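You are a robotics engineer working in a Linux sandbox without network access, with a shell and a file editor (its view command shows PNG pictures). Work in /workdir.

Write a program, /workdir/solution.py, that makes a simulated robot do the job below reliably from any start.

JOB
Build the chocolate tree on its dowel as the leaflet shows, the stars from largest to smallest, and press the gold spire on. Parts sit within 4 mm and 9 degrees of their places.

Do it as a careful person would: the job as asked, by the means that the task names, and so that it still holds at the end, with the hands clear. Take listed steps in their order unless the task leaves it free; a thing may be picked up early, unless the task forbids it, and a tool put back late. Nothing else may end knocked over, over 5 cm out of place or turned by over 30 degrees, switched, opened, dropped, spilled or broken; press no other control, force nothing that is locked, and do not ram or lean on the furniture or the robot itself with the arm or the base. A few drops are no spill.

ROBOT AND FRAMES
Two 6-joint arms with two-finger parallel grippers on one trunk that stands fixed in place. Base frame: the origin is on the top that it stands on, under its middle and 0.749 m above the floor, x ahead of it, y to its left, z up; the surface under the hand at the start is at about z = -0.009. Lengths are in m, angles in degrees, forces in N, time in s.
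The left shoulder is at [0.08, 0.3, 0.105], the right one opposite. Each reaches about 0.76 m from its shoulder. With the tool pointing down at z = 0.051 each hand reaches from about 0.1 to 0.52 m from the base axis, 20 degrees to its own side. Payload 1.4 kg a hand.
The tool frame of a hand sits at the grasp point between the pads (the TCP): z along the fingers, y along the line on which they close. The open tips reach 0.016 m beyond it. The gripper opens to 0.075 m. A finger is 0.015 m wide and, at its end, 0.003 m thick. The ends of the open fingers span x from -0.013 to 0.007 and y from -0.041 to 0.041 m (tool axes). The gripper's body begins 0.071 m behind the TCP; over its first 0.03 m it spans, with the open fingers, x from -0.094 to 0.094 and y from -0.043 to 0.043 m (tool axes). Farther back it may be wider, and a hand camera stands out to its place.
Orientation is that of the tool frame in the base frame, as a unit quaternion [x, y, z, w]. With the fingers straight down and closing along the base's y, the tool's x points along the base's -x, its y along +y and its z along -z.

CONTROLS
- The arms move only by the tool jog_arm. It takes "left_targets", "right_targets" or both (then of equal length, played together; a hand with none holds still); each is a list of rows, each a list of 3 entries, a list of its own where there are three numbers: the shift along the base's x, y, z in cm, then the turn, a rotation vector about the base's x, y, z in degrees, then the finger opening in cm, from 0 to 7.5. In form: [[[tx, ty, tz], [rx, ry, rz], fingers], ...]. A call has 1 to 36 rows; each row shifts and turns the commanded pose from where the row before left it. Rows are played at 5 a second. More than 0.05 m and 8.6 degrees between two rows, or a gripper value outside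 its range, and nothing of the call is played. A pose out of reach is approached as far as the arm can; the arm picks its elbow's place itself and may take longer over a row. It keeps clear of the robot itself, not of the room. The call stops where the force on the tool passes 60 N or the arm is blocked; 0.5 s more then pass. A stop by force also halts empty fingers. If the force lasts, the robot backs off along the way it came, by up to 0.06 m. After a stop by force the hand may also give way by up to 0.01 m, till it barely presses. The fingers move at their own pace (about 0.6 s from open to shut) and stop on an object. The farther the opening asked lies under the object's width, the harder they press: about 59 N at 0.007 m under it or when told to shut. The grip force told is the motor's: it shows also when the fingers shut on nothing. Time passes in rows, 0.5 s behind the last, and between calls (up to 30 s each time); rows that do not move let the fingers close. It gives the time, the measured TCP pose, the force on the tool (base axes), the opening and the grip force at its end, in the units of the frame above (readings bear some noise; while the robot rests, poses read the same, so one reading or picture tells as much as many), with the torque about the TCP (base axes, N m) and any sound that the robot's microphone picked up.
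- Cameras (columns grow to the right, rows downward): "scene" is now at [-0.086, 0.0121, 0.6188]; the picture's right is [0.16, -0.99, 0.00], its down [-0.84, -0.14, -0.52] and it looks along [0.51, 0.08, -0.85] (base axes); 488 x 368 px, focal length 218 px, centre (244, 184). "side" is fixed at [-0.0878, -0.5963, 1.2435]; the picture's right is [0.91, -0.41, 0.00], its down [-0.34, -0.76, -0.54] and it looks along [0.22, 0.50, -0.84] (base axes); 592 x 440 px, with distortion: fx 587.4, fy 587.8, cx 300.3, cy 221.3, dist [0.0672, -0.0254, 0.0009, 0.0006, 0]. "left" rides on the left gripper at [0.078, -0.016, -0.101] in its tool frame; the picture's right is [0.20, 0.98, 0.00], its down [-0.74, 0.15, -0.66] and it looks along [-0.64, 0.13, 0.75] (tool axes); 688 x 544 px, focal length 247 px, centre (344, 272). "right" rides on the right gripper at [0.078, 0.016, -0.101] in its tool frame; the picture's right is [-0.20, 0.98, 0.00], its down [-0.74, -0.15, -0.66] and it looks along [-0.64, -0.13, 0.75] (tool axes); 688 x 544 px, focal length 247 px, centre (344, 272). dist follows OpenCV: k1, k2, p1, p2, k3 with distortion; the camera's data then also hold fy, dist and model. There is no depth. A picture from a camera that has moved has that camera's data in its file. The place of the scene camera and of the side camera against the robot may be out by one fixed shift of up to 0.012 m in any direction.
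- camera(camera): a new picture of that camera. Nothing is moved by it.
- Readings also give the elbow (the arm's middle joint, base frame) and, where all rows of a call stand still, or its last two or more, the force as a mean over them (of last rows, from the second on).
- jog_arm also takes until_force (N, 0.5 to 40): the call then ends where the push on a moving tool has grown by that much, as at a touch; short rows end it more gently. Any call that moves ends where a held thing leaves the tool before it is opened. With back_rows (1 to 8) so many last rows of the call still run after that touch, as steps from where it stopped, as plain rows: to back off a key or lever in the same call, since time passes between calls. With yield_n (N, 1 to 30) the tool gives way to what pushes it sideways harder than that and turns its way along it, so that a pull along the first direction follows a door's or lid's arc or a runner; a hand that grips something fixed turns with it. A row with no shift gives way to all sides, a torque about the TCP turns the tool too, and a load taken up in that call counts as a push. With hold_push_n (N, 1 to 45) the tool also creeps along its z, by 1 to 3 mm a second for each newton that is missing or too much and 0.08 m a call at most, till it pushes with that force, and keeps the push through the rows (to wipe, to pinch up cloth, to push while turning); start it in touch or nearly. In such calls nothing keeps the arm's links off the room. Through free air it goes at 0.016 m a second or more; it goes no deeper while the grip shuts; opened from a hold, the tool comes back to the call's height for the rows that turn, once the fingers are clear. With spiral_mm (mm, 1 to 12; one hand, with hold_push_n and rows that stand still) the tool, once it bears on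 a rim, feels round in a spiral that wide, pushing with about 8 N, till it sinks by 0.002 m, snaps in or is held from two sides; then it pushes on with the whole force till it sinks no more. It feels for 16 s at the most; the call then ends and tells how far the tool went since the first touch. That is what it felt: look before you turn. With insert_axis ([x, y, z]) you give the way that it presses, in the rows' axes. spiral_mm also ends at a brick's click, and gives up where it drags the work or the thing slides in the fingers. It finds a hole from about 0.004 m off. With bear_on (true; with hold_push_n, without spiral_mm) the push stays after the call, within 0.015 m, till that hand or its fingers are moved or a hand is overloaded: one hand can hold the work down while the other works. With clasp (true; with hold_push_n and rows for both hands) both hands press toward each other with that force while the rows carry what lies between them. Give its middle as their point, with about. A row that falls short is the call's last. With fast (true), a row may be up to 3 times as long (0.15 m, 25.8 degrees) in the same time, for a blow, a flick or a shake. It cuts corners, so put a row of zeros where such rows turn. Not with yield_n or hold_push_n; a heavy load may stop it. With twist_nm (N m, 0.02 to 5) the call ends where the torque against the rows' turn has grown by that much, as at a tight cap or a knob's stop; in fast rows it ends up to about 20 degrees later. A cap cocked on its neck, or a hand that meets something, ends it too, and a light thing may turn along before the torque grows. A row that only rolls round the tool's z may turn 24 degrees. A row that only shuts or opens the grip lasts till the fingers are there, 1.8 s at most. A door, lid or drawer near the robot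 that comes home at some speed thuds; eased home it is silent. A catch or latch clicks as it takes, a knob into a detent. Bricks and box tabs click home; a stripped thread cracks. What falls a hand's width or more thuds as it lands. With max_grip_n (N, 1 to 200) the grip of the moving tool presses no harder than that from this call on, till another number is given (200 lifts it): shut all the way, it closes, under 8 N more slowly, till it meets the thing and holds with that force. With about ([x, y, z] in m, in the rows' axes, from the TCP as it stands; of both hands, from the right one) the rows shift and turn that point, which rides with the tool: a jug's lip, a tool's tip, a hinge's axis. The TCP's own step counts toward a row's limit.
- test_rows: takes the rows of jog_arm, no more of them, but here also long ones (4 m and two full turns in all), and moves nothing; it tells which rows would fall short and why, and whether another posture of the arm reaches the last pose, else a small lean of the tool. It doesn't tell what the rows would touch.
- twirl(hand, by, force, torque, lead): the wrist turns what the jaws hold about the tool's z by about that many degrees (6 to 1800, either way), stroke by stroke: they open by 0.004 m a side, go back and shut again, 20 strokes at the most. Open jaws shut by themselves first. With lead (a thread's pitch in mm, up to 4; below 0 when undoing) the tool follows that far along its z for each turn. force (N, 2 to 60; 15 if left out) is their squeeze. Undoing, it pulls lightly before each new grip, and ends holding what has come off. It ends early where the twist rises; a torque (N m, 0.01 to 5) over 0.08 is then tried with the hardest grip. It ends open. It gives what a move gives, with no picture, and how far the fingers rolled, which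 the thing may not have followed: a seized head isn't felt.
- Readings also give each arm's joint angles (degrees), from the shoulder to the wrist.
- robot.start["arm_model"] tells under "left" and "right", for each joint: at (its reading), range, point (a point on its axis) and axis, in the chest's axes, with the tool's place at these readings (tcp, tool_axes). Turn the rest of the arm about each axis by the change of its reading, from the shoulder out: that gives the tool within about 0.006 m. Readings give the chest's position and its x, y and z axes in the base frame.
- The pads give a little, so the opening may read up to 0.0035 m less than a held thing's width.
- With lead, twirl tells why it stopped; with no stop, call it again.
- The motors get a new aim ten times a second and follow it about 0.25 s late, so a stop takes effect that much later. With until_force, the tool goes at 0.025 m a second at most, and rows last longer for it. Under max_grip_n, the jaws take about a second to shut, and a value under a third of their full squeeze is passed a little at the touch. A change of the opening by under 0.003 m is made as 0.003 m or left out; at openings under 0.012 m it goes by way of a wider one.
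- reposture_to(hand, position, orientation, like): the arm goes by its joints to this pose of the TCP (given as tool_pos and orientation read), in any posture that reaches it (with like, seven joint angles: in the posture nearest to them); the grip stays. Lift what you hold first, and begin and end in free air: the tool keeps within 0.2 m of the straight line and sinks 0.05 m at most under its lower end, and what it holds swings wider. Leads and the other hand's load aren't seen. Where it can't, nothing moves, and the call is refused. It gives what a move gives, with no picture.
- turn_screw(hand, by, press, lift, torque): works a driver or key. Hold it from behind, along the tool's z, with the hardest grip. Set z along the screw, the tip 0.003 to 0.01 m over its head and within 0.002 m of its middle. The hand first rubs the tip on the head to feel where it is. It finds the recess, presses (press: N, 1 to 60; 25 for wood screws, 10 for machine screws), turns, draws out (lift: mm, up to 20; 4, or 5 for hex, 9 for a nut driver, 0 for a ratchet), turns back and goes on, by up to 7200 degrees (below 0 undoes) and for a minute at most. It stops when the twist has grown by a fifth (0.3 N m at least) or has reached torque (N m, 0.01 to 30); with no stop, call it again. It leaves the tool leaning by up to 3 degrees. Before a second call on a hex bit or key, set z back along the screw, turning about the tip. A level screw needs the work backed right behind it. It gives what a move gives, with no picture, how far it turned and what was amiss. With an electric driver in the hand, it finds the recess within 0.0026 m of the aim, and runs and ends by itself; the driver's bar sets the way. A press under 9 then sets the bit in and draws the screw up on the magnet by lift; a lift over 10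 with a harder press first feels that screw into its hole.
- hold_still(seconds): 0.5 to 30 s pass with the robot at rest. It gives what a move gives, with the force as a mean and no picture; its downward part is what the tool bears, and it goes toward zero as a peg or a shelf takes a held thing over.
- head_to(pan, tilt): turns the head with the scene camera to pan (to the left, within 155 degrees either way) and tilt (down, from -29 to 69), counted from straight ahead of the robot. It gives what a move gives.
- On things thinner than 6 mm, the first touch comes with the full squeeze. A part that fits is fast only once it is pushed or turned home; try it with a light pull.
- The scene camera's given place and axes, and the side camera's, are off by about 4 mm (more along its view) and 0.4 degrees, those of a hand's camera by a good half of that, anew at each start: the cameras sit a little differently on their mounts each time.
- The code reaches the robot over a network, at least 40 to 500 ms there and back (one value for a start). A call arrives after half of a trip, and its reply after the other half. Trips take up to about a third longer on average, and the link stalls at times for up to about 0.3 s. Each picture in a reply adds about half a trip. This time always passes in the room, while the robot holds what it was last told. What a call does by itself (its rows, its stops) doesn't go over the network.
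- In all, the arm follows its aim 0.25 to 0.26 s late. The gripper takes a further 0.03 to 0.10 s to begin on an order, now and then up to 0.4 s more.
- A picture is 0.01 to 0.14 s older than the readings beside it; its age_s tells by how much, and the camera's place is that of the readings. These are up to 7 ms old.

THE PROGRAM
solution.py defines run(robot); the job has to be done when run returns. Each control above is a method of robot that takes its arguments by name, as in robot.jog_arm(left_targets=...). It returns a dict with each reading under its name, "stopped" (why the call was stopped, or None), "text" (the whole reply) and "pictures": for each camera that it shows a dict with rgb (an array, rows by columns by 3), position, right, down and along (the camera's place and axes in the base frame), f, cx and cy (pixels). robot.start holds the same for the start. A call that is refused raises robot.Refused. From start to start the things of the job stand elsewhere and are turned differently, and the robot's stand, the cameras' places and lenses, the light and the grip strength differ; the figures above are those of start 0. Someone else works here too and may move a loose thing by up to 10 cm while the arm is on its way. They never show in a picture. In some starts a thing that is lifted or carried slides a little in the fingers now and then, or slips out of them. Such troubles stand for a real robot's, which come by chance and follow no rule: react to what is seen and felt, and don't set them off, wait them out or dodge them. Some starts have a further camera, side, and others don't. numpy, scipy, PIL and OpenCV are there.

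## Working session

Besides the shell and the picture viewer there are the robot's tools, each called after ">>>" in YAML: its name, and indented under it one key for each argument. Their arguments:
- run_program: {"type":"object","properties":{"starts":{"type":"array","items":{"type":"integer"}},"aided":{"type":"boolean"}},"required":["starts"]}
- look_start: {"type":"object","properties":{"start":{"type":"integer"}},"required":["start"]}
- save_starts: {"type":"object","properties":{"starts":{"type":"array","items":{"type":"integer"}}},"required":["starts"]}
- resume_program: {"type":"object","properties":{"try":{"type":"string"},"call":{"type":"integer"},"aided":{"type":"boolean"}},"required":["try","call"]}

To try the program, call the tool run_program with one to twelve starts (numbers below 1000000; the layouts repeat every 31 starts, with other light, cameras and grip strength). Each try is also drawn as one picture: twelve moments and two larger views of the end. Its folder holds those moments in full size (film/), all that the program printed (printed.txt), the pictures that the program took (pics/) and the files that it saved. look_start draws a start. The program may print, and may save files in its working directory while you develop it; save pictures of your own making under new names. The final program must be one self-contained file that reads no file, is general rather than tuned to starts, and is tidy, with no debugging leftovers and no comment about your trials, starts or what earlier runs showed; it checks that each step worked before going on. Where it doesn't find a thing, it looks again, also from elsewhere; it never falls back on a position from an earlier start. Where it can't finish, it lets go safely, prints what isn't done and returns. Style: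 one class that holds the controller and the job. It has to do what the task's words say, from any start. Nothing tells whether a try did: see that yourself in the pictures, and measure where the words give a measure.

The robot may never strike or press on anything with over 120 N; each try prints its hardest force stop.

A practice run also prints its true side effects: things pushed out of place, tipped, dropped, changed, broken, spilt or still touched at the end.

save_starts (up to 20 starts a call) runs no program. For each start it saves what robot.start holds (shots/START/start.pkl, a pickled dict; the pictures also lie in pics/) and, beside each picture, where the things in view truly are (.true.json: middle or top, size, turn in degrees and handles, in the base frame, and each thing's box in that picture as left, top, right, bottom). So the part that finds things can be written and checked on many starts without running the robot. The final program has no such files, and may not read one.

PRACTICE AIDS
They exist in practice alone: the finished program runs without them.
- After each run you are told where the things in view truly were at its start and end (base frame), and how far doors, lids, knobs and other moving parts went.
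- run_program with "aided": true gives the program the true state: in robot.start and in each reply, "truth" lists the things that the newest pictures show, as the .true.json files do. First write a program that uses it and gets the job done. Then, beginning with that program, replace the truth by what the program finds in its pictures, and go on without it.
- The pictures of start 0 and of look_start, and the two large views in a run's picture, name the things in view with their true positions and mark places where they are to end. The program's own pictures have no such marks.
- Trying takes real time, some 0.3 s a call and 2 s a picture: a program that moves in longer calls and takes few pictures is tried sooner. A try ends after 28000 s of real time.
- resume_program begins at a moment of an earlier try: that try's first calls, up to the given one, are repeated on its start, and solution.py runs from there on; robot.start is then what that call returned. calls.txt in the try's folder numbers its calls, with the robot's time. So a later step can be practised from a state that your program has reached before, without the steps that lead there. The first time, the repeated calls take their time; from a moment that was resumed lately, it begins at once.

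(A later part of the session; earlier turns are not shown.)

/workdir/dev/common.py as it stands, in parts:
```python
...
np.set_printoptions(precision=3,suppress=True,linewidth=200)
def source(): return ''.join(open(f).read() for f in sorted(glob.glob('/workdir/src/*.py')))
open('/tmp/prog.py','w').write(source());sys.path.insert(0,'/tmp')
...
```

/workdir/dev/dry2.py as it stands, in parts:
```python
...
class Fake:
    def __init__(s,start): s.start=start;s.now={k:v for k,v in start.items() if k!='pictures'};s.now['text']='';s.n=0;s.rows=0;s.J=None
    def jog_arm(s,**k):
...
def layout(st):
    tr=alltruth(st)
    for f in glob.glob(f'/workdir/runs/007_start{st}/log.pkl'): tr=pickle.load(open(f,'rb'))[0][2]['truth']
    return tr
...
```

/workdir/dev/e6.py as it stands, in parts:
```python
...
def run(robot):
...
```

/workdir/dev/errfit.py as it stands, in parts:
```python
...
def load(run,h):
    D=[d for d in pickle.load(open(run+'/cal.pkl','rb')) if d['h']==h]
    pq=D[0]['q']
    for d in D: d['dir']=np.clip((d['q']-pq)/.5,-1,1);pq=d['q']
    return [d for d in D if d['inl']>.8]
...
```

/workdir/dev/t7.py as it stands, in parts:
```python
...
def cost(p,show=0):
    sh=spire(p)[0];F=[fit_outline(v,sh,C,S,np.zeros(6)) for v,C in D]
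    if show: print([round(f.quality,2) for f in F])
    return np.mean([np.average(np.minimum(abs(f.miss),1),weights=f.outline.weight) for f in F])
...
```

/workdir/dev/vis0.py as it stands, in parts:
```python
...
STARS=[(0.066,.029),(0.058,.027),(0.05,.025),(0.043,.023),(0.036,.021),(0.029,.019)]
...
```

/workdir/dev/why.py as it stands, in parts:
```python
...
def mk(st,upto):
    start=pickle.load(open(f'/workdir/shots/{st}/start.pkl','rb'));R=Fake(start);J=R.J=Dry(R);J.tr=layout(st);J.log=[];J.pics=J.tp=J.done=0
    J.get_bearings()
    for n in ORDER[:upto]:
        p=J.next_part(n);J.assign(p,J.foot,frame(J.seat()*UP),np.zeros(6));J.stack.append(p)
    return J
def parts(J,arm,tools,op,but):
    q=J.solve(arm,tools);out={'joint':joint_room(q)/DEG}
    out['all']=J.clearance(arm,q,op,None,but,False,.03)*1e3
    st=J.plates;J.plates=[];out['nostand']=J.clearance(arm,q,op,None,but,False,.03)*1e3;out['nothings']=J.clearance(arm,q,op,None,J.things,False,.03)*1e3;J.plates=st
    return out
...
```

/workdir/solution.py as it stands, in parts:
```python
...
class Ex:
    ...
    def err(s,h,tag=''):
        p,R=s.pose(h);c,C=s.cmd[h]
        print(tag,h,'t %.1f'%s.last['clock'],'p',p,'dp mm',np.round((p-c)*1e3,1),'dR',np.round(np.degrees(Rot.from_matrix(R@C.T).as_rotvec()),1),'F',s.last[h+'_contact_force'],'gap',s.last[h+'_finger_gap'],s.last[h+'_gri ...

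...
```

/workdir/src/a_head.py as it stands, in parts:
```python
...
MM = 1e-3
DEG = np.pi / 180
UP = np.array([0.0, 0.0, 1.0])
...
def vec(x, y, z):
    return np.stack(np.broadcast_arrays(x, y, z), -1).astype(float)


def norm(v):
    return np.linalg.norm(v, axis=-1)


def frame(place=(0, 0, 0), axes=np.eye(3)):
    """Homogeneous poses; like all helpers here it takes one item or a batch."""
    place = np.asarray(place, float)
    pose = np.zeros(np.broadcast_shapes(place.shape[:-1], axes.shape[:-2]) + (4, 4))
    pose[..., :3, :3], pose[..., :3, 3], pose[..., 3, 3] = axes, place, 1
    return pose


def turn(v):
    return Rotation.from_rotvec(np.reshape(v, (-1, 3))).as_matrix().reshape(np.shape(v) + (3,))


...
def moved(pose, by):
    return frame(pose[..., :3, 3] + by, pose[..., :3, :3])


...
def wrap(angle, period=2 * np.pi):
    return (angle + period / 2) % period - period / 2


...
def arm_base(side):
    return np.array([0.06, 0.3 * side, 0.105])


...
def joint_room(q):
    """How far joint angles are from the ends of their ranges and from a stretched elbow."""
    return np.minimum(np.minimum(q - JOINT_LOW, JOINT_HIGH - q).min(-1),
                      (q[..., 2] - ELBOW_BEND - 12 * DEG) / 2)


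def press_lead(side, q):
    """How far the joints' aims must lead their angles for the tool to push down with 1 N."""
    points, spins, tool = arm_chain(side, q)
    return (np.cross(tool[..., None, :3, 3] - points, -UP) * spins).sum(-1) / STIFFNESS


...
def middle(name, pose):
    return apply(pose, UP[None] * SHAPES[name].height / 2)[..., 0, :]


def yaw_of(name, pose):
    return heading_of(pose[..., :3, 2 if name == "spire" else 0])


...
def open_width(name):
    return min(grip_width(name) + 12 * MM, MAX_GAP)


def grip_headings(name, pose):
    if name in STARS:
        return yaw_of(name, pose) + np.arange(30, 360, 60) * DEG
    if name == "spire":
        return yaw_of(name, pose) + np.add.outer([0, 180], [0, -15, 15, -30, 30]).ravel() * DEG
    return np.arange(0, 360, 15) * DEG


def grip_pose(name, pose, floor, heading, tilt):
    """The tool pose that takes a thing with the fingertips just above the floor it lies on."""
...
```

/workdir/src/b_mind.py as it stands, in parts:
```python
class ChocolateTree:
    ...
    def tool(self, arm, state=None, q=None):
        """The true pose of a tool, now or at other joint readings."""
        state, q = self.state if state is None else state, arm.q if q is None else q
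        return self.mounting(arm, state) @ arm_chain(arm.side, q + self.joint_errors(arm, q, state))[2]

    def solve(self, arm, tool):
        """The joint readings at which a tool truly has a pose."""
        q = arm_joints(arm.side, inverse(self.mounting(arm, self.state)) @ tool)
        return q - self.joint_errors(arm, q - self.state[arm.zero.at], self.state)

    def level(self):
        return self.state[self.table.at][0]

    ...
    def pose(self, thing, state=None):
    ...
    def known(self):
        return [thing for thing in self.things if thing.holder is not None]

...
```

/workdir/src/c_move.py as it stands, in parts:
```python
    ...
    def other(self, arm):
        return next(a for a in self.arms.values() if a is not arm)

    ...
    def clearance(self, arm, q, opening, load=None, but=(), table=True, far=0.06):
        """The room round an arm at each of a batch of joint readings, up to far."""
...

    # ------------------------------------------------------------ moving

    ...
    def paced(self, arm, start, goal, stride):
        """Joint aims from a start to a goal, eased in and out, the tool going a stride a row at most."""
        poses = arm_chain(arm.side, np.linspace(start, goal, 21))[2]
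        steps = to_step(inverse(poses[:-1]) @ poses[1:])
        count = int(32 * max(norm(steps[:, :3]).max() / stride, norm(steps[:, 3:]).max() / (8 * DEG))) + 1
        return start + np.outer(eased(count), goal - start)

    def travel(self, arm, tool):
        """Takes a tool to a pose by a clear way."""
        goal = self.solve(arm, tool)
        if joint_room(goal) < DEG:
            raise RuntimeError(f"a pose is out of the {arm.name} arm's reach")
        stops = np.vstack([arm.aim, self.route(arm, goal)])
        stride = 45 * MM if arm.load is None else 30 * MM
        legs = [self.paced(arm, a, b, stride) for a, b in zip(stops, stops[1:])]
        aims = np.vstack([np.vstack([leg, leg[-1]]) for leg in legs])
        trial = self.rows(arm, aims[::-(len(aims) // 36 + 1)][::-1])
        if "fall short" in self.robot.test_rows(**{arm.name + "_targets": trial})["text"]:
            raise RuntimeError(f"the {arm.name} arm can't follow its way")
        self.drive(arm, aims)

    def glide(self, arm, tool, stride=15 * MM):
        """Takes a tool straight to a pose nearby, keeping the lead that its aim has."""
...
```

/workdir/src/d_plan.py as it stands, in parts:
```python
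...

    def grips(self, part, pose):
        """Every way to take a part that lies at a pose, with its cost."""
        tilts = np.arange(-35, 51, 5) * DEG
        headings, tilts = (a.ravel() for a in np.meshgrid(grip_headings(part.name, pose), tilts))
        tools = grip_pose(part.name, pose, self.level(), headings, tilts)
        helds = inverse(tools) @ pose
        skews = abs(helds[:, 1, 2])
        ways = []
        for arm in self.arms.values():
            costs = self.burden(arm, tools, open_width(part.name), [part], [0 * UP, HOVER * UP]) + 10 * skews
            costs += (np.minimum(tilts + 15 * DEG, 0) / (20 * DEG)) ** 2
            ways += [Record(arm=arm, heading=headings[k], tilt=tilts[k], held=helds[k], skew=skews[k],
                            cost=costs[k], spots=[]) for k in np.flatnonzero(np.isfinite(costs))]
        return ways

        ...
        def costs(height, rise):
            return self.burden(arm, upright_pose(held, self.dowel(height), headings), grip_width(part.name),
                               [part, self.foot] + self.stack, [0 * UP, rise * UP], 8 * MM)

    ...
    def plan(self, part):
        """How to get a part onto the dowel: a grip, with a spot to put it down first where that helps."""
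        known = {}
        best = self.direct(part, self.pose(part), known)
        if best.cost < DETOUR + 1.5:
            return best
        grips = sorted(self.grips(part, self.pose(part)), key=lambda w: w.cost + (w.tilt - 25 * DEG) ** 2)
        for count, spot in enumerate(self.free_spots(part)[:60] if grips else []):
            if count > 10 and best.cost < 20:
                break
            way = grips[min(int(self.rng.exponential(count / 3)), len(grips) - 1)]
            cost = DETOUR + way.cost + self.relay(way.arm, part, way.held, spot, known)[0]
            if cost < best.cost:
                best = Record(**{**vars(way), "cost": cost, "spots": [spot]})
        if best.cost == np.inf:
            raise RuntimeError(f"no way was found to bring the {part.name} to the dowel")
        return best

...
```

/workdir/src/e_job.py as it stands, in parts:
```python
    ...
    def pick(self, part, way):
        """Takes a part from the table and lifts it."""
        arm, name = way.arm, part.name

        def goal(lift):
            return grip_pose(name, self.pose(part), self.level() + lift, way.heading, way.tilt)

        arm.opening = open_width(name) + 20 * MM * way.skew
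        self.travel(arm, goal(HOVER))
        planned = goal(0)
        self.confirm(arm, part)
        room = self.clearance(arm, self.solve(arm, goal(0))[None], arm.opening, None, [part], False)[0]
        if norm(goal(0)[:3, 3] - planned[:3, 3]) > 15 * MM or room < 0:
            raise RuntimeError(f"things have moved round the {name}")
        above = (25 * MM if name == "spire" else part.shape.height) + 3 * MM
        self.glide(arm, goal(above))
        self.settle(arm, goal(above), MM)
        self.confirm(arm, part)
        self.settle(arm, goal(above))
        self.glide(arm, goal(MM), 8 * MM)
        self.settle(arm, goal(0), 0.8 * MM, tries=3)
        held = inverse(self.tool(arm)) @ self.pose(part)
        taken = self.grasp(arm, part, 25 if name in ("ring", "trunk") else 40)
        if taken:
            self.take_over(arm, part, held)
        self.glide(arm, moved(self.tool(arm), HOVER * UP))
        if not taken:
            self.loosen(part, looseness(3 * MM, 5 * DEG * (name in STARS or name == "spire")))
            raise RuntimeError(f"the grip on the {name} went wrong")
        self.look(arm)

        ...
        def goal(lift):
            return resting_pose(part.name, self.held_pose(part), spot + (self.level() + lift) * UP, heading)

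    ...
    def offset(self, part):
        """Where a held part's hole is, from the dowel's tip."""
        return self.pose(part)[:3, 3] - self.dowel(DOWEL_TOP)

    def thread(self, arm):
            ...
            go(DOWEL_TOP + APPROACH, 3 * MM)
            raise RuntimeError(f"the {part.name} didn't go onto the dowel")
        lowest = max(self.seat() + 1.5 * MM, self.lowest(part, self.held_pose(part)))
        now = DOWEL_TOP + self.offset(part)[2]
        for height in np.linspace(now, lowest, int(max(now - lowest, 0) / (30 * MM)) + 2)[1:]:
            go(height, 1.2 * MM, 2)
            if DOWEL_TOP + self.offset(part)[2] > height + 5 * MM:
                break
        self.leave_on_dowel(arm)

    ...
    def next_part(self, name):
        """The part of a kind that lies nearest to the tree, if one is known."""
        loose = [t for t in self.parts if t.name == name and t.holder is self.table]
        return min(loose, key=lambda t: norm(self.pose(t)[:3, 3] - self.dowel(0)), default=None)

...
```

```bash
cd /workdir; cat > /tmp/p.py <<'E'
import sys;sys.path.insert(0,'/workdir/dev')
from why import *
J=mk(30,12);p=J.next_part('spire');n='spire'
for arm in J.arms.values():
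  for sk in (-60,-45,-30,-15,0,15,30,45,60,120,135,150,165,195,210,225,240):
    h=yaw_of(n,J.pose(p))+sk*DEG
    T=np.arange(-35,51,10)*DEG;o=parts(J,arm,grip_pose(n,J.pose(p),J.level(),h+0*T,T),open_width(n),[p])
    if np.minimum(o['joint'],o['all']).max()>-12: print(' ',arm.name,sk,*['%s %s'%(k,v.round().astype(int)) for k,v in list(o.items())[:2]])
class D2(Dry):
    def route(s,arm,goal):
        try: return super().route(arm,goal)
        except RuntimeError:
            print('route fail',arm.name,(arm.q/DEG).round(),(goal/DEG).round(),s.tool(arm)[:3,3],s.tool(arm,q=goal)[:3,3],s.clearance(arm,np.array([arm.q,goal]),arm.opening,arm.load),arm.load and arm.load.name,sys._getframe(2).f_code.co_name,'mate',s.tool(s.other(arm))[:3,3]);raise
for st in (28,5,0):
    start=pickle.load(open(f'/workdir/shots/{st}/start.pkl','rb'));R=Fake(start);J=R.J=D2(R);J.tr=layout(st);J.log=[];J.pics=J.tp=J.done=0
    print(st)
    try:J.run()
    except RuntimeError: pass
E
python /tmp/p.py | grep -v Trouble | uniq | cut -c1-230
```

```text
  left -60 joint [-25 -18 -12  -6  -6  -6  -6  13  22] all [-41 -44 -31 -25 -21 -13  -3   2   4]
  left -45 joint [-28 -20 -13  -6  -6  -6  -1  17  27] all [-43 -42 -33 -23 -21 -13   2  -9  -5]
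  left -30 joint [-29 -21 -14  -6  -6  -6   3  19  29] all [-35 -30 -28 -27 -22 -20 -10 -22 -20]
  left 45 joint [-17 -12  -8  -6  -6  -6  -6  -6  -6] all [-20 -18 -18 -19 -18 -18 -14 -16 -10]
  right -60 joint [ 27  24  20  17  13   9   3 -10 -27] all [ 30  30  20  16  16  13   4   2 -26]
  right -45 joint [15 18 19 19 19 17 14  9  2] all [30 30 11 11 -3 -3  2 -9 -5]
  right -30 joint [-15   0   9  15  18  20  21  22  23] all [ 30  30   8  -3 -11 -12 -10 -22 -20]
  right -15 joint [-21 -16 -11   9  16  21  25  28  31] all [ 17  20   9  -8 -11 -18 -18 -22 -27]
  right 0 joint [-25 -19 -13   2  15  22  28  33  38] all [ -4   5  -1  -9 -11 -18 -25 -22 -35]
  right 15 joint [-28 -21 -15  -8  14  23  30  37  42] all [ -7   0  -1 -12 -11 -18 -18 -22 -23]
  right 30 joint [-29 -22 -15  -8  13  24  32  39  45] all [ -7  -3  -1   3 -10 -12  -5 -13 -17]
  right 45 joint [-30 -23 -16  -8  13  24  32  40  46] all [-9 -5  4  9  3  0  3 -7 -3]
  right 60 joint [-30 -23 -16  -8  13  24  32  39  46] all [-16  -8   2  16  19  12   5   4   4]
  right 120 joint [-18 -13   3  12  17  20  23  25  27] all [-41 -33   1  -3   2   6  11  19  26]
  right 135 joint [ 5 11 15 17 19 19 19 16 12] all [-17 -15 -22  -9  -2  -5  11  22  30]
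  right 150 joint [ 23  23  23  22  19  14   8  -1 -15] all [-33 -24 -24 -15 -18  -5  13  30  30]
  right 165 joint [ 16  14  11   8   5   0  -5 -24 -31] all [-42 -42 -24 -15  -7   3  19  30  25]
28
route fail left [ 26. -18. 104.  77. 109.  49.] [-42. -30. 111.  78.  76. -35.] [0.274 0.226 0.192] [0.203 0.401 0.193] [0.06  0.051] None visit mate [ 0.253 -0.351  0.29 ]
route fail left [-45. -31. 111.  79.  73. -39.] [ 27.  17.  83.  63.  60. -59.] [0.202 0.401 0.198] [0.392 0.075 0.146] [0.056 0.06 ] None visit mate [ 0.253 -0.351  0.29 ]
route fail left [-45. -31. 111.  79.  73. -39.] [ 31.  27.  62.  77.  73. -50.] [0.202 0.401 0.198] [0.412 0.074 0.161] [0.056 0.06 ] None visit mate [ 0.253 -0.351  0.29 ]
route fail left [-10. -15.  97.  79.  91.   1.] [-56. -34.  96.  72.  90.  -1.] [0.281 0.341 0.212] [0.175 0.464 0.29 ] [0.008 0.06 ] None park mate [ 0.253 -0.351  0.29 ]
5
route fail right [ 76.  18.  90.  32.  76. -16.] [-10.  24.  78.  77.  90. -24.] [0.156 0.16  0.122] [ 0.397 -0.377  0.113] [0.06 0.06] None visit mate [0.254 0.351 0.29 ]
route fail left [-15. -35.  96.  72.  90.  -1.] [ 67.  50.  53.  70.  70. 109.] [0.254 0.351 0.29 ] [ 0.176 -0.209  0.066] [0.038 0.016] None pick mate [ 0.253 -0.351  0.29 ]
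route fail left [ 67.  50.  53.  70.  70. 109.] [ 16.  10. 113.  54.  70.  96.] [ 0.176 -0.209  0.066] [0.345 0.118 0.066] [0.013 0.048] spire put_down mate [ 0.253 -0.351  0.29 ]
route fail left [ 67.  50.  53.  70.  70. 109.] [ 66.  -6. 129.  54. 109. -94.] [ 0.176 -0.209  0.066] [0.253 0.12  0.066] [0.013 0.048] spire put_down mate [ 0.253 -0.351  0.29 ]
route fail left [ 67.  50.  53.  70.  70. 109.] [ 23.   1. 123.  57.  70.  82.] [ 0.176 -0.209  0.066] [0.254 0.115 0.066] [0.013 0.048] spire put_down mate [ 0.253 -0.351  0.29 ]
0
route fail left [18. 23. 93. 33. 86. -6.] [ 65.   9. 111.  29.  92.   5.] [0.496 0.157 0.066] [ 0.23  -0.047  0.066] [0.019 0.048] spire put_down mate [ 0.253 -0.351  0.29 ]
```

```bash
cd /workdir; cat > dev/ed.py <<'E'
A,B,C,D,E=['/workdir/src/'+n for n in('a_head.py','b_mind.py','c_move.py','d_plan.py','e_job.py')]
def sub(f,a,b):
    s=open(f).read();assert s.count(a)==1,(s.count(a),f,a);open(f,'w').write(s.replace(a,b))
def cut(f,a,b,new):
    s=open(f).read();assert s.count(a)==1,(s.count(a),a);i=s.index(a);j=s.index(b,i+len(a)) if b else len(s);open(f,'w').write(s[:i]+new+s[j:])
E
python - <<'E'
import sys;sys.path.insert(0,'dev')
from ed import *
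cut(C,"    def route(","    # ------------------------------------------------------------ moving",'''    def vias(self, arm, ends, wildness, count=200):
        """Random joint readings between two others, raised and drawn in, the nearest to both first."""
        rng = self.rng
        blend = np.clip(rng.uniform(-0.5, 1.5, (count, 1)), 0, 1)
        tools = self.tool(arm, q=ends[0] + blend * (ends[1] - ends[0]))
        inward = (arm_base(arm.side) - tools[:, :3, 3]) * [1, 1, 0]
        places = tools[:, :3, 3] + inward * rng.uniform(-0.3 * wildness, 0.65, (count, 1))
        places[:, 2] = np.minimum(places[:, 2] + rng.uniform(-0.1, 0.3, count), 0.33 + 0.1 * wildness)
        spin, tip = wildness * rng.normal(size=(2, count, 1)) * 0.5
        vias = self.solve(arm, frame(places, turn(spin * UP) @ tools[:, :3, :3] @ turn(tip * vec(0, 1, 0))))
        vias[:, 0] += wildness * rng.normal(size=count) * 0.3
        vias = vias[(joint_room(vias) > 4 * DEG) & (abs(vias[:, 4] - np.pi / 2) < 65 * DEG)]
        return vias[np.argsort(joint_distance(vias[:, None], ends).sum(1))]

    def route(self, arm, goal):
        """Joint readings to pass through on a clear way to a goal, found by growing a tree from each end."""
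        ends = np.array([arm.q, goal])
        spare = self.clearance(arm, ends, arm.opening, arm.load) - 3 * MM

        def clear(q):
            needed = np.minimum((spare + 0.08 * joint_distance(q[:, None], ends)).min(1), margin)
            return self.clearance(arm, q, arm.opening, arm.load, far=margin + 0.03) >= needed

        def advance(a, b):
            """How far a straight way is clear, and whether that is all of it."""
            way = np.linspace(a, b, int(joint_distance(a, b) / (12 * MM)) + 3)
            blocked = np.flatnonzero(~clear(way))
            return (way[max(blocked[0] - 2, 0)], False) if len(blocked) else (b, True)

        def grow(tree, via):
            """Adds a branch towards a via; a tree holds the whole way to each of its nodes."""
            branch = min(tree, key=lambda way: joint_distance(way[-1], via))
            node, there = advance(branch[-1], via)
            tree.append(branch + [node])
            return there

        trees = [[ends[0]]], [[ends[1]]]
        for wildness, margin in ((0.3, 24 * MM), (0.7, 22 * MM), (1, 17 * MM), (1, 13 * MM), (1.3, 10 * MM)):
            margin += 16 * MM * (len(arm.views) < 4)
            vias = np.r_[ends[1:], self.vias(arm, ends, wildness)]
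            for k, via in enumerate(vias[clear(vias)][:50]):
                first, second = trees[::1 if k % 2 == 0 else -1]
                grow(first, via)
                if grow(second, first[-1][-1]):
                    path, stops = trees[0][-1] + trees[1][-1][-2::-1], [0]
                    while stops[-1] < len(path) - 1:
                        stops.append(next(i for i in range(len(path) - 1, 0, -1)
                                          if i == stops[-1] + 1 or advance(path[stops[-1]], path[i])[1]))
                    return np.array(path)[stops[1:]]
        raise RuntimeError(f"no clear way for the {arm.name} arm")

''')
sub(C,'''        stride = 45 * MM if arm.load is None else 30 * MM
        legs = [self.paced(arm, a, b, stride) for a, b in zip(stops, stops[1:])]
''','''        legs = []
        for a, b in zip(stops, stops[1:]):
            room = self.clearance(arm, np.linspace(a, b, 12)[2:-2], arm.opening, arm.load).min()
            legs.append(self.paced(arm, a, b, np.clip(1.3 * room, 15 * MM, 32 * MM if arm.load else 45 * MM)))
''')
sub(A,'''def press_lead(''','''def joint_distance(a, b):
    """About how far the hand moves from one set of joint angles to another."""
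    return norm((a - b) * [0.4, 0.4, 0.3, 0.22, 0.16, 0.1])


def press_lead(''')
E
cat > /tmp/p.py <<'E'
import sys;sys.path.insert(0,'/workdir/dev')
from why import *
J=mk(30,12);p=J.next_part('spire');n='spire'
g=J.grips(p,J.pose(p));print([(w.arm.name,round(w.heading/DEG),round(w.tilt/DEG),round(w.cost,1)) for w in g])
arm=J.arms['right']
for sk in (-30,-15,150,165):
    T=np.arange(-35,51,5)*DEG;h=yaw_of(n,J.pose(p))+sk*DEG
    for z in(0,.03,.05):
        o=parts(J,arm,grip_pose(n,J.pose(p),J.level()+z,h+0*T,T),open_width(n),[p]);print(sk,z,*['%s %s'%(k,v.round().astype(int)) for k,v in list(o.items())[:2]])
E
python /tmp/p.py; python dev/dry2.py 28 5 0 | sed 's/calls.*pics [0-9]*//' | cut -c1-300 | uniq -c
```

```text
[]
-30 0 joint [-15  -6   0   5   9  12  15  16  18  19  20  21  21  22  22  23  23  23] all [ 30  30  30  19   8  -3  -3  -2 -11 -14 -12 -10 -10 -15 -22 -17 -20 -21]
-30 0.03 joint [-19 -17  -9  -3   2   5   8  11  13  15  16  17  18  19  20  20  20  19] all [ 30  30  30  30  15   4   0   0 -10 -13 -16  -6  -8 -10 -15 -15 -13 -18]
-30 0.05 joint [-21 -19 -17 -10  -4   0   3   6   8  10  12  13  14  15  15  16  15  15] all [ 30  30  30  30  20   9   3   0  -7 -12 -10 -12  -6  -8 -11 -10 -15 -13]
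-15 0 joint [-21 -18 -16 -13 -11   2   9  13  16  19  21  23  25  27  28  30  31  33] all [ 17  23  20  15   9  -2  -8 -14 -11 -18 -18 -18 -18 -19 -22 -24 -27 -38]
-15 0.03 joint [-24 -21 -19 -16 -14 -11   1   8  13  16  18  21  23  24  26  28  29  31] all [ 17  22  25  19  11   4  -6 -12 -15 -16 -16 -20 -16 -18 -18 -28 -23 -36]
-15 0.05 joint [-26 -23 -21 -19 -16 -14  -7   2   8  12  16  18  21  23  24  26  28  29] all [ 18  25  30  20  14   7   0  -9 -12 -18 -16 -20 -17 -19 -24 -22 -18 -22]
150 0 joint [ 23  23  23  23  23  22  22  21  19  17  14  11   8   4  -1  -7 -15 -26] all [-33 -27 -24 -21 -24 -16 -15 -17 -18 -14  -5   4  13  21  30  30  30  30]
150 0.03 joint [ 21  21  21  20  19  18  17  15  13  11   8   5   1  -4  -9 -16 -26 -29] all [-27 -23 -20 -21 -20 -12 -14 -15 -15  -7   2  11  20  30  30  30  30  30]
150 0.05 joint [ 18  17  17  16  15  14  12  11   8   6   3  -1  -5 -10 -17 -25 -28 -31] all [-20 -22 -18 -15 -21 -14 -12 -12  -8   0   9  17  30  30  30  30  30  30]
165 0 joint [ 16  15  14  13  11  10   8   6   5   2   0  -2  -5 -12 -24 -28 -31 -35] all [-42 -39 -42 -35 -24 -21 -15 -11  -7  -3   3   8  19  30  30  29  25  20]
165 0.03 joint [ 16  15  14  13  11  10   8   6   4   2   0  -4 -11 -24 -27 -31 -34 -38] all [-40 -35 -41 -32 -21 -17 -14  -9  -5   0   6  15  30  30  30  28  24  18]
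165 0.05 joint [ 16  15  14  13  11  10   8   6   4   2  -2 -10 -22 -26 -29 -33 -36 -40] all [-37 -34 -33 -22 -21 -18 -11  -7  -2   4  13  18  30  30  30  30  27  20]
      1 28 15 stack 13 16s plan 6s  trL45/6 s1L40/1 riL45/1 s2L40/2 riL35/0 s3L30/1 riL35/0 s4L30/0 riL35/0 s5L40/0 riL35/0 s6L30/1 spR20/4> spR-5/0 nowatch PL19/3.3 lead10
      1 Trouble: no clear way for the left arm.
      1 5 15 stack 13 20s plan 4s  trR50/2 s1R35/0 riR40/1 s2L35/0 riL40/0 s3R50/0 riR35/0 s4R35/0 riR35/0 s5L35/0 riR35/0 s6R35/0 spL-20/6> spL-5/0 PR19/2.3 lead11
      1 0 15 stack 13 14s plan 4s  trL50/2 s1R35/0 riR50/1 s2L35/0 riL40/0 s3L25/1 riL35/0 s4L35/0 riR45/0 s5R40/0 riL35/0 s6R45/0 spL30/3> spR-5/0 PL16/2.2 lead8
```

```bash
cd /workdir; python - <<'E'
import sys;sys.path.insert(0,'dev')
from ed import *
sub(A,"[0, -15, 15, -30, 30]","np.arange(-45, 46, 11.25)")
sub(D,'''    def grips(self, part, pose):
        """Every way to take a part that lies at a pose, with its cost."""
''','''    def grips(self, part, pose, hover=HOVER):
        """Every way to take a part that lies at a pose, with its cost."""
''')
sub(D,'''[part], [0 * UP, HOVER * UP]) + 10 * skews
''','''[part], [0 * UP, hover * UP]) + 12 * skews
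''')
sub(D,'''                            cost=costs[k], spots=[]) for k in np.flatnonzero(np.isfinite(costs))]
''','''                            hover=hover, cost=costs[k], spots=[]) for k in np.flatnonzero(np.isfinite(costs))]
''')
sub(D,'''        grips = sorted(self.grips(part, self.pose(part)), key=lambda w: w.cost + (w.tilt - 25 * DEG) ** 2)
''','''        grips = self.grips(part, self.pose(part))
        if min([way.cost for way in grips], default=np.inf) > 6:
            grips += self.grips(part, self.pose(part), 0.6 * HOVER)
        grips.sort(key=lambda way: way.cost + (way.tilt - 25 * DEG) ** 2)
''')
sub(E,"self.travel(arm, goal(HOVER))\n        planned","self.travel(arm, goal(way.hover))\n        planned")
sub(E,'''        self.glide(arm, moved(self.tool(arm), HOVER * UP))
        if not taken:''','''        self.glide(arm, goal(way.hover) if not taken else moved(self.tool(arm), way.hover * UP))
        if not taken:''')
sub(E,"self.glide(arm, goal(way.hover) if not taken else moved(self.tool(arm), way.hover * UP))","self.glide(arm, moved(self.tool(arm), way.hover * UP))")
E
cat > dev/tail.py <<'E'


# ======================================================== development only
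import pickle as _pk, traceback as _tb, time as _time
np.set_printoptions(precision=1, suppress=True, linewidth=200)


class Spy:
    def __init__(s, r):
        s.r, s.start, s.Refused, s.log, s.truth = r, r.start, getattr(r, 'Refused', Exception), [], r.start.get('truth')
        s.n = 0

    def __getattr__(s, name):
        def call(**k):
            s.n += 1
            try:
                r = getattr(s.r, name)(**k)
            except s.Refused as e:
                s.log.append((name, k, {'refused': str(e)})); raise
            s.log.append((name, k, {**r, 'pictures': {c: {a: b for a, b in p.items() if a != 'rgb'} for c, p in r.get('pictures', {}).items()}}))
            if name == 'camera': s.truth = r.get('truth')
            t = r['text']
            if r.get('stopped') or 'heard' in t: say('   !', s.n, r.get('stopped'), [l for l in t.split('\n') if 'heard' in l])
            return r
        return call


_LOG = []
def say(*a): _LOG.append(' '.join(map(str, a)))


def _tname(t):
    n = t['name']
    return 'star %d' % (1 + int(np.argmin([abs(s[0] * 2e-3 - t['size'][0]) for s in STARS.values()]))) if 'star' in n else n.split()[-1]


class Dev(ChocolateTree):
    def tr(s, th):
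        c = middle(th.name, s.pose(th)); C = [t for t in s.robot.truth or [] if _tname(t) == th.name]
        return min(C, key=lambda t: norm(c - t['centre'])) if C else None

    def look(s, arm):
        v = super().look(arm); who = sys._getframe(1).f_code.co_name
        o = ['  look', s.robot.n, arm.name[0], who, 'fits', len(v.fits), 'known', len(s.known())]
        for th in [a.load for a in s.arms.values() if a.load] + [s.foot] * (who in ('thread', 'leave_on_dowel', 'press') or any(a.load for a in s.arms.values())) + s.stack[-1:] * (who in ('leave_on_dowel', 'press')) + [t for t in [s.target] if t and t.holder is s.table]:
            f = v.fits.get(id(th)); o += ['|', th.name, 'q%.2f n%d' % (f.quality, len(f.outline.uv)) if f else 'MISS']
            t = s.tr(th)
            if t: o += [(middle(th.name, s.pose(th)) - t['centre']) * 1e3, 'tilt%d' % t['tilt']] + (['yaw%.0f' % wrap(yaw_of(th.name, s.pose(th)) / DEG - t['yaw'], 60)] if th.name in STARS else [])
        for a in s.arms.values():
            if a.load and who == 'thread':
                o += ['| off', s.offset(a.load) * 1e3]; t, f = s.tr(a.load), s.tr(s.foot)
                if t and f: o += ['true', (np.subtract(t['centre'], f['centre']) - UP * (a.load.shape.height / 2 + .103)) * 1e3]
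        say(*o); return v
    target = None

    def plan(s, part):
        s.target = part; w = super().plan(part)
        say('PLAN', s.robot.n, 't%.0f' % s.reply['clock'], part.name, w.arm.name, 'h%.0f a%.0f cost %.1f' % (w.heading / DEG, w.tilt / DEG, w.cost), 'relay' * len(w.spots), s.pose(part)[:2, 3] * 100); return w

    def grasp(s, arm, part, force):
        r = super().grasp(arm, part, force); say('  grasp', s.robot.n, r, '%.1f' % (arm.gap * 1e3), s.reply[arm.name + '_gripper_force']); return r

    def forget(s, th): say('  FORGET', s.robot.n, th.name); super().forget(th)

    def drive(s, arm, aims, **k):
        try: super().drive(arm, aims, **k)
        finally:
            if sys._getframe(1).f_code.co_name == 'press': say('  press', s.robot.n, s.reply[arm.name + '_contact_force'], s.tool(arm)[:3, 3] * 1e3, (arm.aim - arm.q) / DEG, '%.1f' % (arm.gap * 1e3))


import sys, builtins
def print(*a): say('PRINT', *a); builtins.print(*a)


def run(robot):
    spy = Spy(robot); t0 = _time.process_time()
    try:
        J = Dev(spy); J.run()
    except Exception:
        say(_tb.format_exc()); builtins.print(_tb.format_exc()[-700:])
    finally:
        builtins.print('stack', len(J.stack), 'snapped', J.snapped, 'calls', spy.n, 'pics', sum(l[0] == 'camera' for l in spy.log), 'clock', J.reply['clock'], 'cpu %.0f' % (_time.process_time() - t0))
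        _pk.dump((spy.start, spy.log), open('log.pkl', 'wb')); open('dev.txt', 'w').write('\n'.join(_LOG) + '\n')
E
cat > dev/mk.sh <<'E'
#!/bin/sh
cd /workdir; cat src/*.py > solution.py; [ "$1" = final ] || cat dev/tail.py >> solution.py; python -m py_compile solution.py && wc -l solution.py
E
chmod +x dev/mk.sh; dev/mk.sh; python dev/dry2.py 30 | sed 's/calls.*pics [0-9]*//' | cut -c1-300 | uniq -c
```

```text
1776 solution.py
      1 30 15 stack 13 14s plan 6s  trL50/2 s1R35/0 riR40/1 s2L35/0 riR40/0 s3R50/2 riR35/0 s4R35/0 riR35/0 s5L40/0 riL40/0 s6R35/0 spR25/12> spL-5/0 PR25/3.5 lead16
```

>>> run_program:
  starts: [3]
  aided: true

```text
start 3: the program ran to its end; ended at 987 s after 741 calls; force stops 0; side effects: tr spire broken; tr spire is still touched; picture: runs/014_start3/film.png
truly, at the start (base frame, m): marble tree foot middle [0.339, -0.125, 0.095], turned -92.0 degrees; chocolate trunk middle [0.121, -0.177, 0.004], turned 58.0 degrees; chocolate star middle [0.473, -0.478, -0.003], turned -101.0 degrees; white chocolate ring middle [0.218, 0.24, -0.002], turned 20.0 degrees; chocolate star middle [0.254, 0.077, -0.003], turned 91.0 degrees; white chocolate ring middle [0.488, -0.138, -0.002], turned 82.0 degrees; chocolate star middle [0.378, 0.094, -0.003], turned 2.0 degrees; white chocolate ring middle [0.351, -0.335, -0.002], turned 93.0 degrees; chocolate star middle [0.231, -0.388, -0.003], turned -122.0 degrees; white chocolate ring middle [0.239, -0.239, -0.002], turned -73.0 degrees; chocolate star middle [0.405, 0.284, -0.003], turned 92.0 degrees; white chocolate ring middle [0.591, -0.202, -0.002], turned 39.0 degrees; chocolate star middle [0.447, -0.293, -0.003], turned -63.0 degrees; gold spire middle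 [0.234, -0.087, 0.005], turned -127.0 degrees; chocolate tree leaflet middle [0.664, 0.119, 0.124], turned -92.0 degrees
truly, at the end (base frame, m): marble tree foot middle [0.339, -0.125, 0.095], turned -92.0 degrees; chocolate trunk middle [0.339, -0.125, 0.028], turned 112.0 degrees; chocolate star middle [0.339, -0.125, 0.047], turned -61.0 degrees; white chocolate ring middle [0.339, -0.124, 0.163], turned -25.0 degrees; chocolate star middle [0.339, -0.125, 0.073], turned 89.0 degrees; white chocolate ring middle [0.339, -0.125, 0.086], turned 81.0 degrees; chocolate star middle [0.338, -0.125, 0.099], turned -1.0 degrees; white chocolate ring middle [0.338, -0.125, 0.112], turned 138.0 degrees; chocolate star middle [0.338, -0.125, 0.125], turned -90.0 degrees; white chocolate ring middle [0.339, -0.126, 0.06], turned -80.0 degrees; chocolate star middle [0.338, -0.125, 0.15], turned 60.0 degrees; white chocolate ring middle [0.339, -0.125, 0.138], turned 69.0 degrees; chocolate star middle [0.338, -0.125, 0.176], turned -30.0 degrees; gold spire middle [0.426, -0.203, 0.173], turned -118.0 degrees; chocolate tree leaflet middle [0.664, 0.119, 0.124], turned -92.0 degrees
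Trouble: the ring isn't where it was.
Trouble: the foot isn't where it was.
Trouble: the foot isn't where it was.
Trouble: the foot isn't where it was.
Trouble: the foot isn't where it was.
Trouble: the foot isn't where it was.
Trouble: the foot isn't where it was.
Trouble: the foot isn't where it was.
Trouble: the foot isn't where it was.
Traceback (most recent call last):
  File "solution.py", line 1771, in run
    J = Dev(spy); J.run()
                  ~~~~~^^
  File "solution.py", line 1686, in run
    self.persist(lambda: self.add(name), lambda: len(self.stack) > count, 8)
    ~~~~~~~~~~~~^^^^^^^^^^^^^^^^^^^^^^^^^^^^^^^^^^^^^^^^^^^^^^^^^^^^^^^^^^^^
  File "solution.py", line 1681, in persist
    raise RuntimeError("a step failed again and again")
RuntimeError: a step failed again and again

stack 12 snapped False calls 741 pics 145 clock 986.9 cpu 48
```

```bash
cd /workdir; grep -n "PLAN\|!\|FORGET\|PRINT\|grasp" runs/014_start3/dev.txt | cut -c1-150; tail -45 runs/014_start3/dev.txt | head -24| cut -c1-220
```

```text
13:PLAN 44 t78 trunk left h255 a50 cost 2.5  [ 12.9 -17.4]
16:  grasp 62 True 37.0 20.8
23:PLAN 94 t145 star 1 right h350 a35 cost 0.0  [ 48.8 -47. ]
26:  grasp 101 True 68.0 32.7
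33:PLAN 145 t209 ring left h300 a50 cost 0.7  [ 49.6 -12.9]
35:  FORGET 151 ring
37:PRINT Trouble: the ring isn't where it was.
38:PLAN 153 t226 ring left h315 a50 cost 0.7  [ 24.9 -23.4]
41:  grasp 167 True 27.1 27.1
50:PLAN 211 t300 star 2 right h62 a35 cost 0.1  [25.7  8.3]
53:  grasp 224 True 60.1 36.8
62:PLAN 265 t367 ring right h30 a40 cost 0.2  [ 55.5 -12.5]
65:  grasp 281 True 27.1 21.9
72:PLAN 315 t430 star 3 right h33 a35 cost 0.0  [38.2 10.3]
75:  grasp 330 True 52.1 32.6
84:PLAN 373 t498 ring right h345 a35 cost 0.1  [ 36.3 -32.9]
87:  grasp 389 True 26.4 21.4
96:PLAN 430 t564 star 4 right h29 a35 cost 0.5  [ 24.3 -38.4]
99:  grasp 445 True 45.2 32.3
108:PLAN 490 t633 ring right h0 a35 cost 0.0  [ 60.  -19.1]
111:  grasp 502 True 26.7 21.3
120:PLAN 539 t691 star 5 left h363 a40 cost 0.3  [40.6 29.5]
123:  grasp 547 True 38.3 32.9
132:PLAN 587 t752 ring right h75 a35 cost 0.0  [21.8 24.7]
135:  grasp 606 True 26.7 27.1
142:PLAN 635 t817 star 6 right h28 a35 cost 0.2  [ 45.8 -28.4]
145:  grasp 650 True 31.4 32.8
154:PLAN 682 t872 spire right h54 a10 cost 1.9  [ 22.  -10.9]
157:  grasp 691 True 17.8 25.8
161:PRINT Trouble: the foot isn't where it was.
164:PRINT Trouble: the foot isn't where it was.
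167:PRINT Trouble: the foot isn't where it was.
170:PRINT Trouble: the foot isn't where it was.
173:PRINT Trouble: the foot isn't where it was.
176:PRINT Trouble: the foot isn't where it was.
179:PRINT Trouble: the foot isn't where it was.
182:PRINT Trouble: the foot isn't where it was.
  look 663 r thread fits 9 known 15 | star 6 q0.75 n100 [8.  6.6 2. ] tilt0 yaw0 | foot q0.90 n74 [7.2 7.3 1. ] tilt0 | off [-1.2 -1.7  5. ] true [-2. -1.  4.]
  look 670 l thread fits 8 known 15 | star 6 q0.66 n122 [7.3 6.6 1.9] tilt0 yaw1 | foot q0.98 n27 [7.2 7.2 1. ] tilt0 | off [0.1 0.4 3.9] true [0. 1. 3.]
  look 671 r thread fits 9 known 15 | star 6 q0.76 n100 [7.4 6.6 2. ] tilt0 yaw1 | foot q0.93 n70 [7.2 7.2 1. ] tilt0 | off [0.2 0.3 4.1] true [0. 1. 3.]
  look 673 r thread fits 9 known 15 | star 6 q0.75 n98 [8.2 7.6 1.4] tilt0 yaw0 | foot q0.92 n67 [7.3 6.9 1. ] tilt0 | off [ 0.9  0.7 -7.5] true [ 0.  0. -8.]
  look 678 r leave_on_dowel fits 8 known 15 | foot q0.87 n108 [7.7 7.7 1. ] tilt0 | star 6 q0.67 n111 [8.3 7.7 2.5] tilt0 yaw1
PLAN 682 t872 spire right h54 a10 cost 1.9  [ 22.  -10.9]
  look 685 r confirm fits 7 known 15 | spire q0.72 n133 [5.9 5.4 0.7] tilt88
  look 687 r confirm fits 6 known 15 | spire q0.78 n145 [5.9 5.4 0.7] tilt88
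  grasp 691 True 17.8 25.8
  look 693 r pick fits 6 known 15 | spire MISS [5.9 4.8 0.4] tilt88 | foot q0.75 n94 [7.8 7.4 0.9] tilt0
  look 696 r confirm fits 4 known 15 | spire MISS [9.1 7.9 1.2] tilt0 | foot MISS [7.8 7.4 0.9] tilt0
  look 699 r inspect fits 7 known 15 | spire MISS [ 9.4  6.6 -0. ] tilt63 | foot q0.79 n98 [7.8 7.4 0.9] tilt0
PRINT Trouble: the foot isn't where it was.
  look 702 r confirm fits 4 known 15 | spire MISS [8.3 8.  1.6] tilt0 | foot MISS [7.8 7.4 0.9] tilt0
  look 705 r inspect fits 8 known 15 | spire q0.60 n85 [9.1 6.7 1.4] tilt77 | foot q0.83 n147 [7.8 7.4 0.9] tilt0
PRINT Trouble: the foot isn't where it was.
  look 708 r confirm fits 5 known 15 | spire MISS [7.7 8.2 1.9] tilt1 | foot MISS [7.8 7.4 0.9] tilt0
  look 711 r inspect fits 7 known 15 | spire MISS [8.7 7.6 1.4] tilt61 | foot q0.73 n76 [7.7 7.4 0.8] tilt0
PRINT Trouble: the foot isn't where it was.
  look 714 r confirm fits 4 known 15 | spire MISS [7.7 8.1 1.7] tilt1 | foot MISS [7.7 7.4 0.8] tilt0
  look 717 r inspect fits 7 known 15 | spire MISS [7.2 6.1 2. ] tilt45 | foot q0.89 n51 [7.7 7.3 0.8] tilt0
PRINT Trouble: the foot isn't where it was.
  look 720 r confirm fits 3 known 15 | spire MISS [7.  7.8 1.6] tilt1 | foot MISS [7.7 7.3 0.8] tilt0
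  look 723 r inspect fits 7 known 15 | spire MISS [9.3 7.2 1.5] tilt56 | foot q0.79 n63 [7.7 7.3 0.8] tilt0
```

View /workdir/runs/014_start3/film.png

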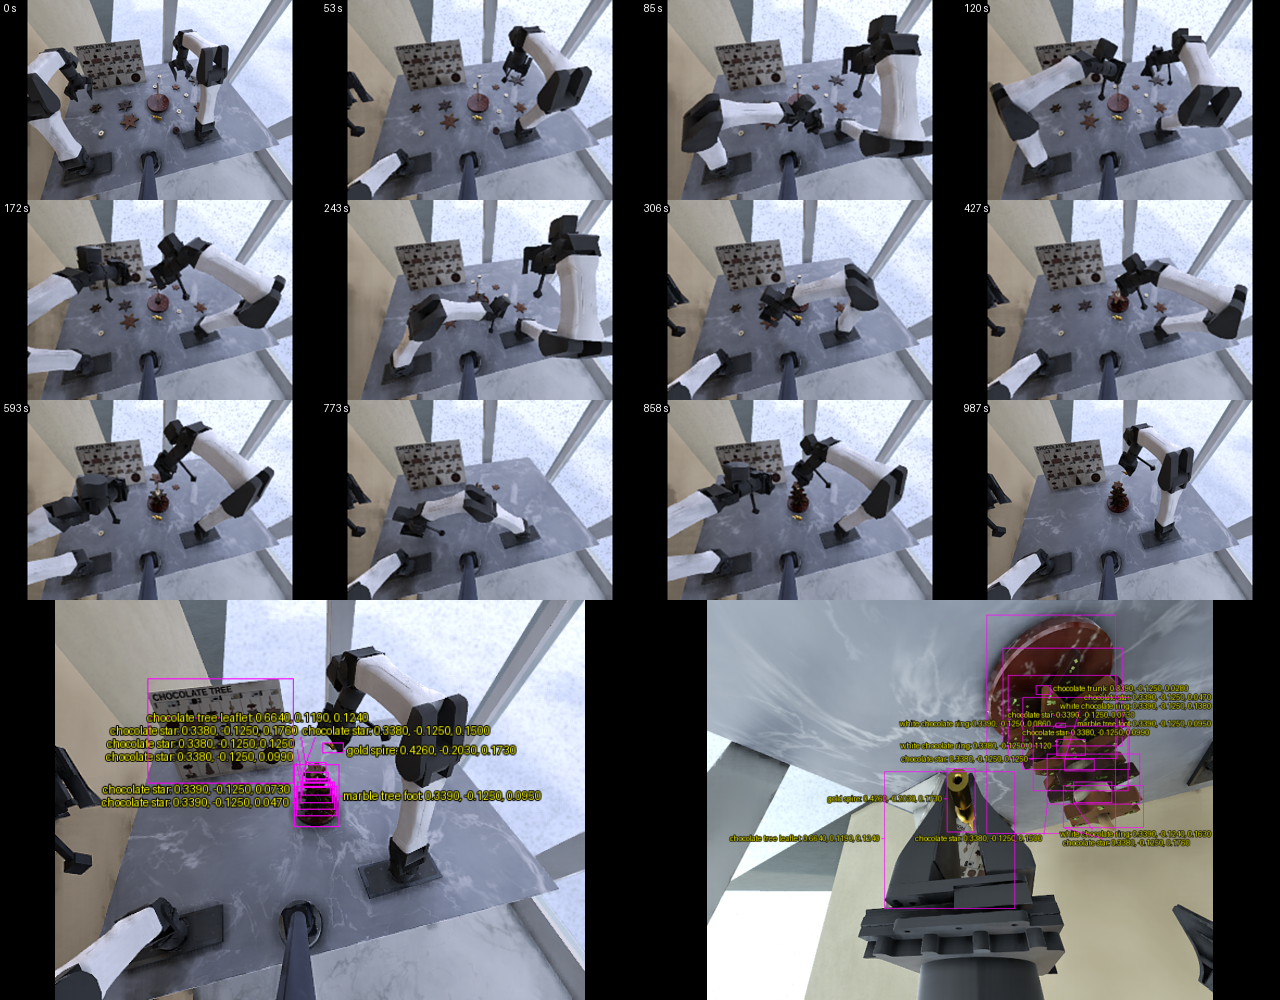

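```bash
cd /workdir; cat > dev/crop.py <<'E'
import sys,cv2,glob,numpy as np
run=glob.glob('/workdir/runs/%s*'%sys.argv[1])[0];box=[int(a) for a in sys.argv[2].split(',')];z=float(sys.argv[3]);o=[]
for n in sys.argv[4:]:
    im=cv2.imread(glob.glob(run+'/pics/%03d_*.png'%int(n))[0])[::-1,::-1]
    im=cv2.resize(im[box[1]:box[3],box[0]:box[2]],None,fx=z,fy=z,interpolation=cv2.INTER_CUBIC);im=((im/255.)**.75*255).astype('u1');cv2.putText(im,n,(5,20),0,.6,(0,255,255),2);o.append(im)
w=max(1,1500//o[0].shape[1]);o+=[0*o[0]]*(-len(o)%w if len(o)>w else 0)
cv2.imwrite('/workdir/v/c.png',np.vstack([np.hstack(o[i:i+w]) for i in range(0,len(o),w)]))
E
python dev/crop.py 014 240,130,450,340 2.3 687 693 696; grep -h "grip" runs/01[0-3]*/printed.txt runs/008*/printed.txt | head -20; python - <<'E'
import pickle
s,L=pickle.load(open('/workdir/runs/014_start3/log.pkl','rb'))
for n,k,r in L[686:697]:
    print(n,{a:(b if 'targets' not in a else len(b)) for a,b in k.items()},r.get('right_finger_gap'),r.get('right_gripper_force'),r.get('clock'),[l for l in r['text'].split('\n') if not l.startswith(('left','right','chest','head','clock'))][:3])
print([t for t in L[692][2]['truth'] if 'spire' in t['name']],[t for t in L[686][2]['truth'] if 'spire' in t['name']])
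E
```

```text
   grip 0.0215 55.9
pic 3 call 8 gripped tool [ 0.2497 -0.2941  0.0181]
   grip 0.0496 0.1
   grip 0.0215 56.1
   grip 0.0348 0.2
   grip 0.0499 0.2
   grip 0.0223 56.3
   grip 0.0502 0.0
   grip 0.04 0.0
   grip 0.0151 0.1
   grip 0.0751 0.1
camera {'camera': 'right'} None None None ['taken']
jog_arm {'right_targets': 7} 0.0347 0.1 882.9 []
jog_arm {'right_targets': 1} 0.0347 0.1 883.7 []
jog_arm {'right_targets': 1} 0.0347 0.0 884.5 []
jog_arm {'right_targets': 2, 'max_grip_n': 40} 0.0178 25.8 885.9 []
jog_arm {'right_targets': 7} 0.0149 28.9 887.9 []
camera {'camera': 'right'} None None None ['taken']
test_rows {'right_targets': 29} None None None ['every row is in reach']
jog_arm {'right_targets': 29} 0.0149 28.5 895.2 []
camera {'camera': 'right'} None None None ['taken']
test_rows {'right_targets': 27} None None None ['every row is in reach']
[{'name': 'gold spire', 'centre': [0.234, -0.086, 0.054], 'size': [0.027, 0.027, 0.068], 'yaw': -123.0, 'tilt': 88, 'foot_top_z': [0.04, 0.069]}] [{'name': 'gold spire', 'centre': [0.234, -0.087, 0.005], 'size': [0.027, 0.027, 0.068], 'yaw': -127.0, 'tilt': 88, 'foot_top_z': [-0.01, 0.02]}]Traceback (most recent call last):
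  File "/workdir/dev/crop.py", line 4, in <module>
    im=cv2.imread(glob.glob(run+'/pics/%03d_*.png'%int(n))[0])[::-1,::-1]
                  ~~~~~~~~~~~~~~~~~~~~~~~~~~~~~~~~~~~~~~~~^^^
IndexError: list index out of range
```

View /workdir/v/c.png

```text
The path /workdir/v/c.png does not exist. Please provide a valid path.
```

```bash
cd /workdir; ls runs/014_start3/pics | tail -8; ls runs/014_start3/pics | wc -l; ls runs/014_start3; tail -3 runs/014_start3/calls.txt | cut -c1-200; sed -n '686,693p' runs/014_start3/calls.txt | cut -c1-160
```

```text
785_right.json
785_right.png
788_right.json
788_right.png
791_right.json
791_right.png
794_right.json
794_right.png
298
calls.txt
dev.txt
film
film.png
log.pkl
pics
printed.txt
solution.py
739 980.7 s test_rows
740 986.9 s jog_arm
741 987.0 s camera
686 880.5 s jog_arm
687 880.6 s camera
688 882.9 s jog_arm
689 883.7 s jog_arm
690 884.5 s jog_arm
691 885.9 s jog_arm
692 887.9 s jog_arm
693 888.0 s camera
```

```bash
cd /workdir; ls runs/014_start3/pics | head -12 | tr '\n' ' '; cat > dev/logs.py <<'E'
import glob,pickle,cv2,os
def load(run):
    d=sorted(glob.glob('/workdir/runs/%s*'%run))[0];start,L=pickle.load(open(d+'/log.pkl','rb'))
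    files=sorted((f for f in glob.glob(d+'/pics/*.png') if not os.path.basename(f).startswith('000_')),key=lambda f:int(os.path.basename(f).split('_')[0]))
    shots=[(i+1,c) for i,l in enumerate(L) for c in l[2].get('pictures',{})]
    files=files[len(files)-len(shots):]
    return start,L,{n:f for (n,c),f in zip(shots,files)}
E
sed -i 's#^run=glob.*;box#from logs import load;F=load(sys.argv[1])[2];box#; s#glob.glob(run+.*%int(n))\[0\]#F[int(n)]#' dev/crop.py; python dev/crop.py 014 240,130,450,340 2.3 687 693 696
```

```text
000_left.json 000_left.png 000_right.json 000_right.png 000_scene.json 000_scene.png 000_side.json 000_side.png 008_left.json 008_left.png 012_left.json 012_left.png 
```

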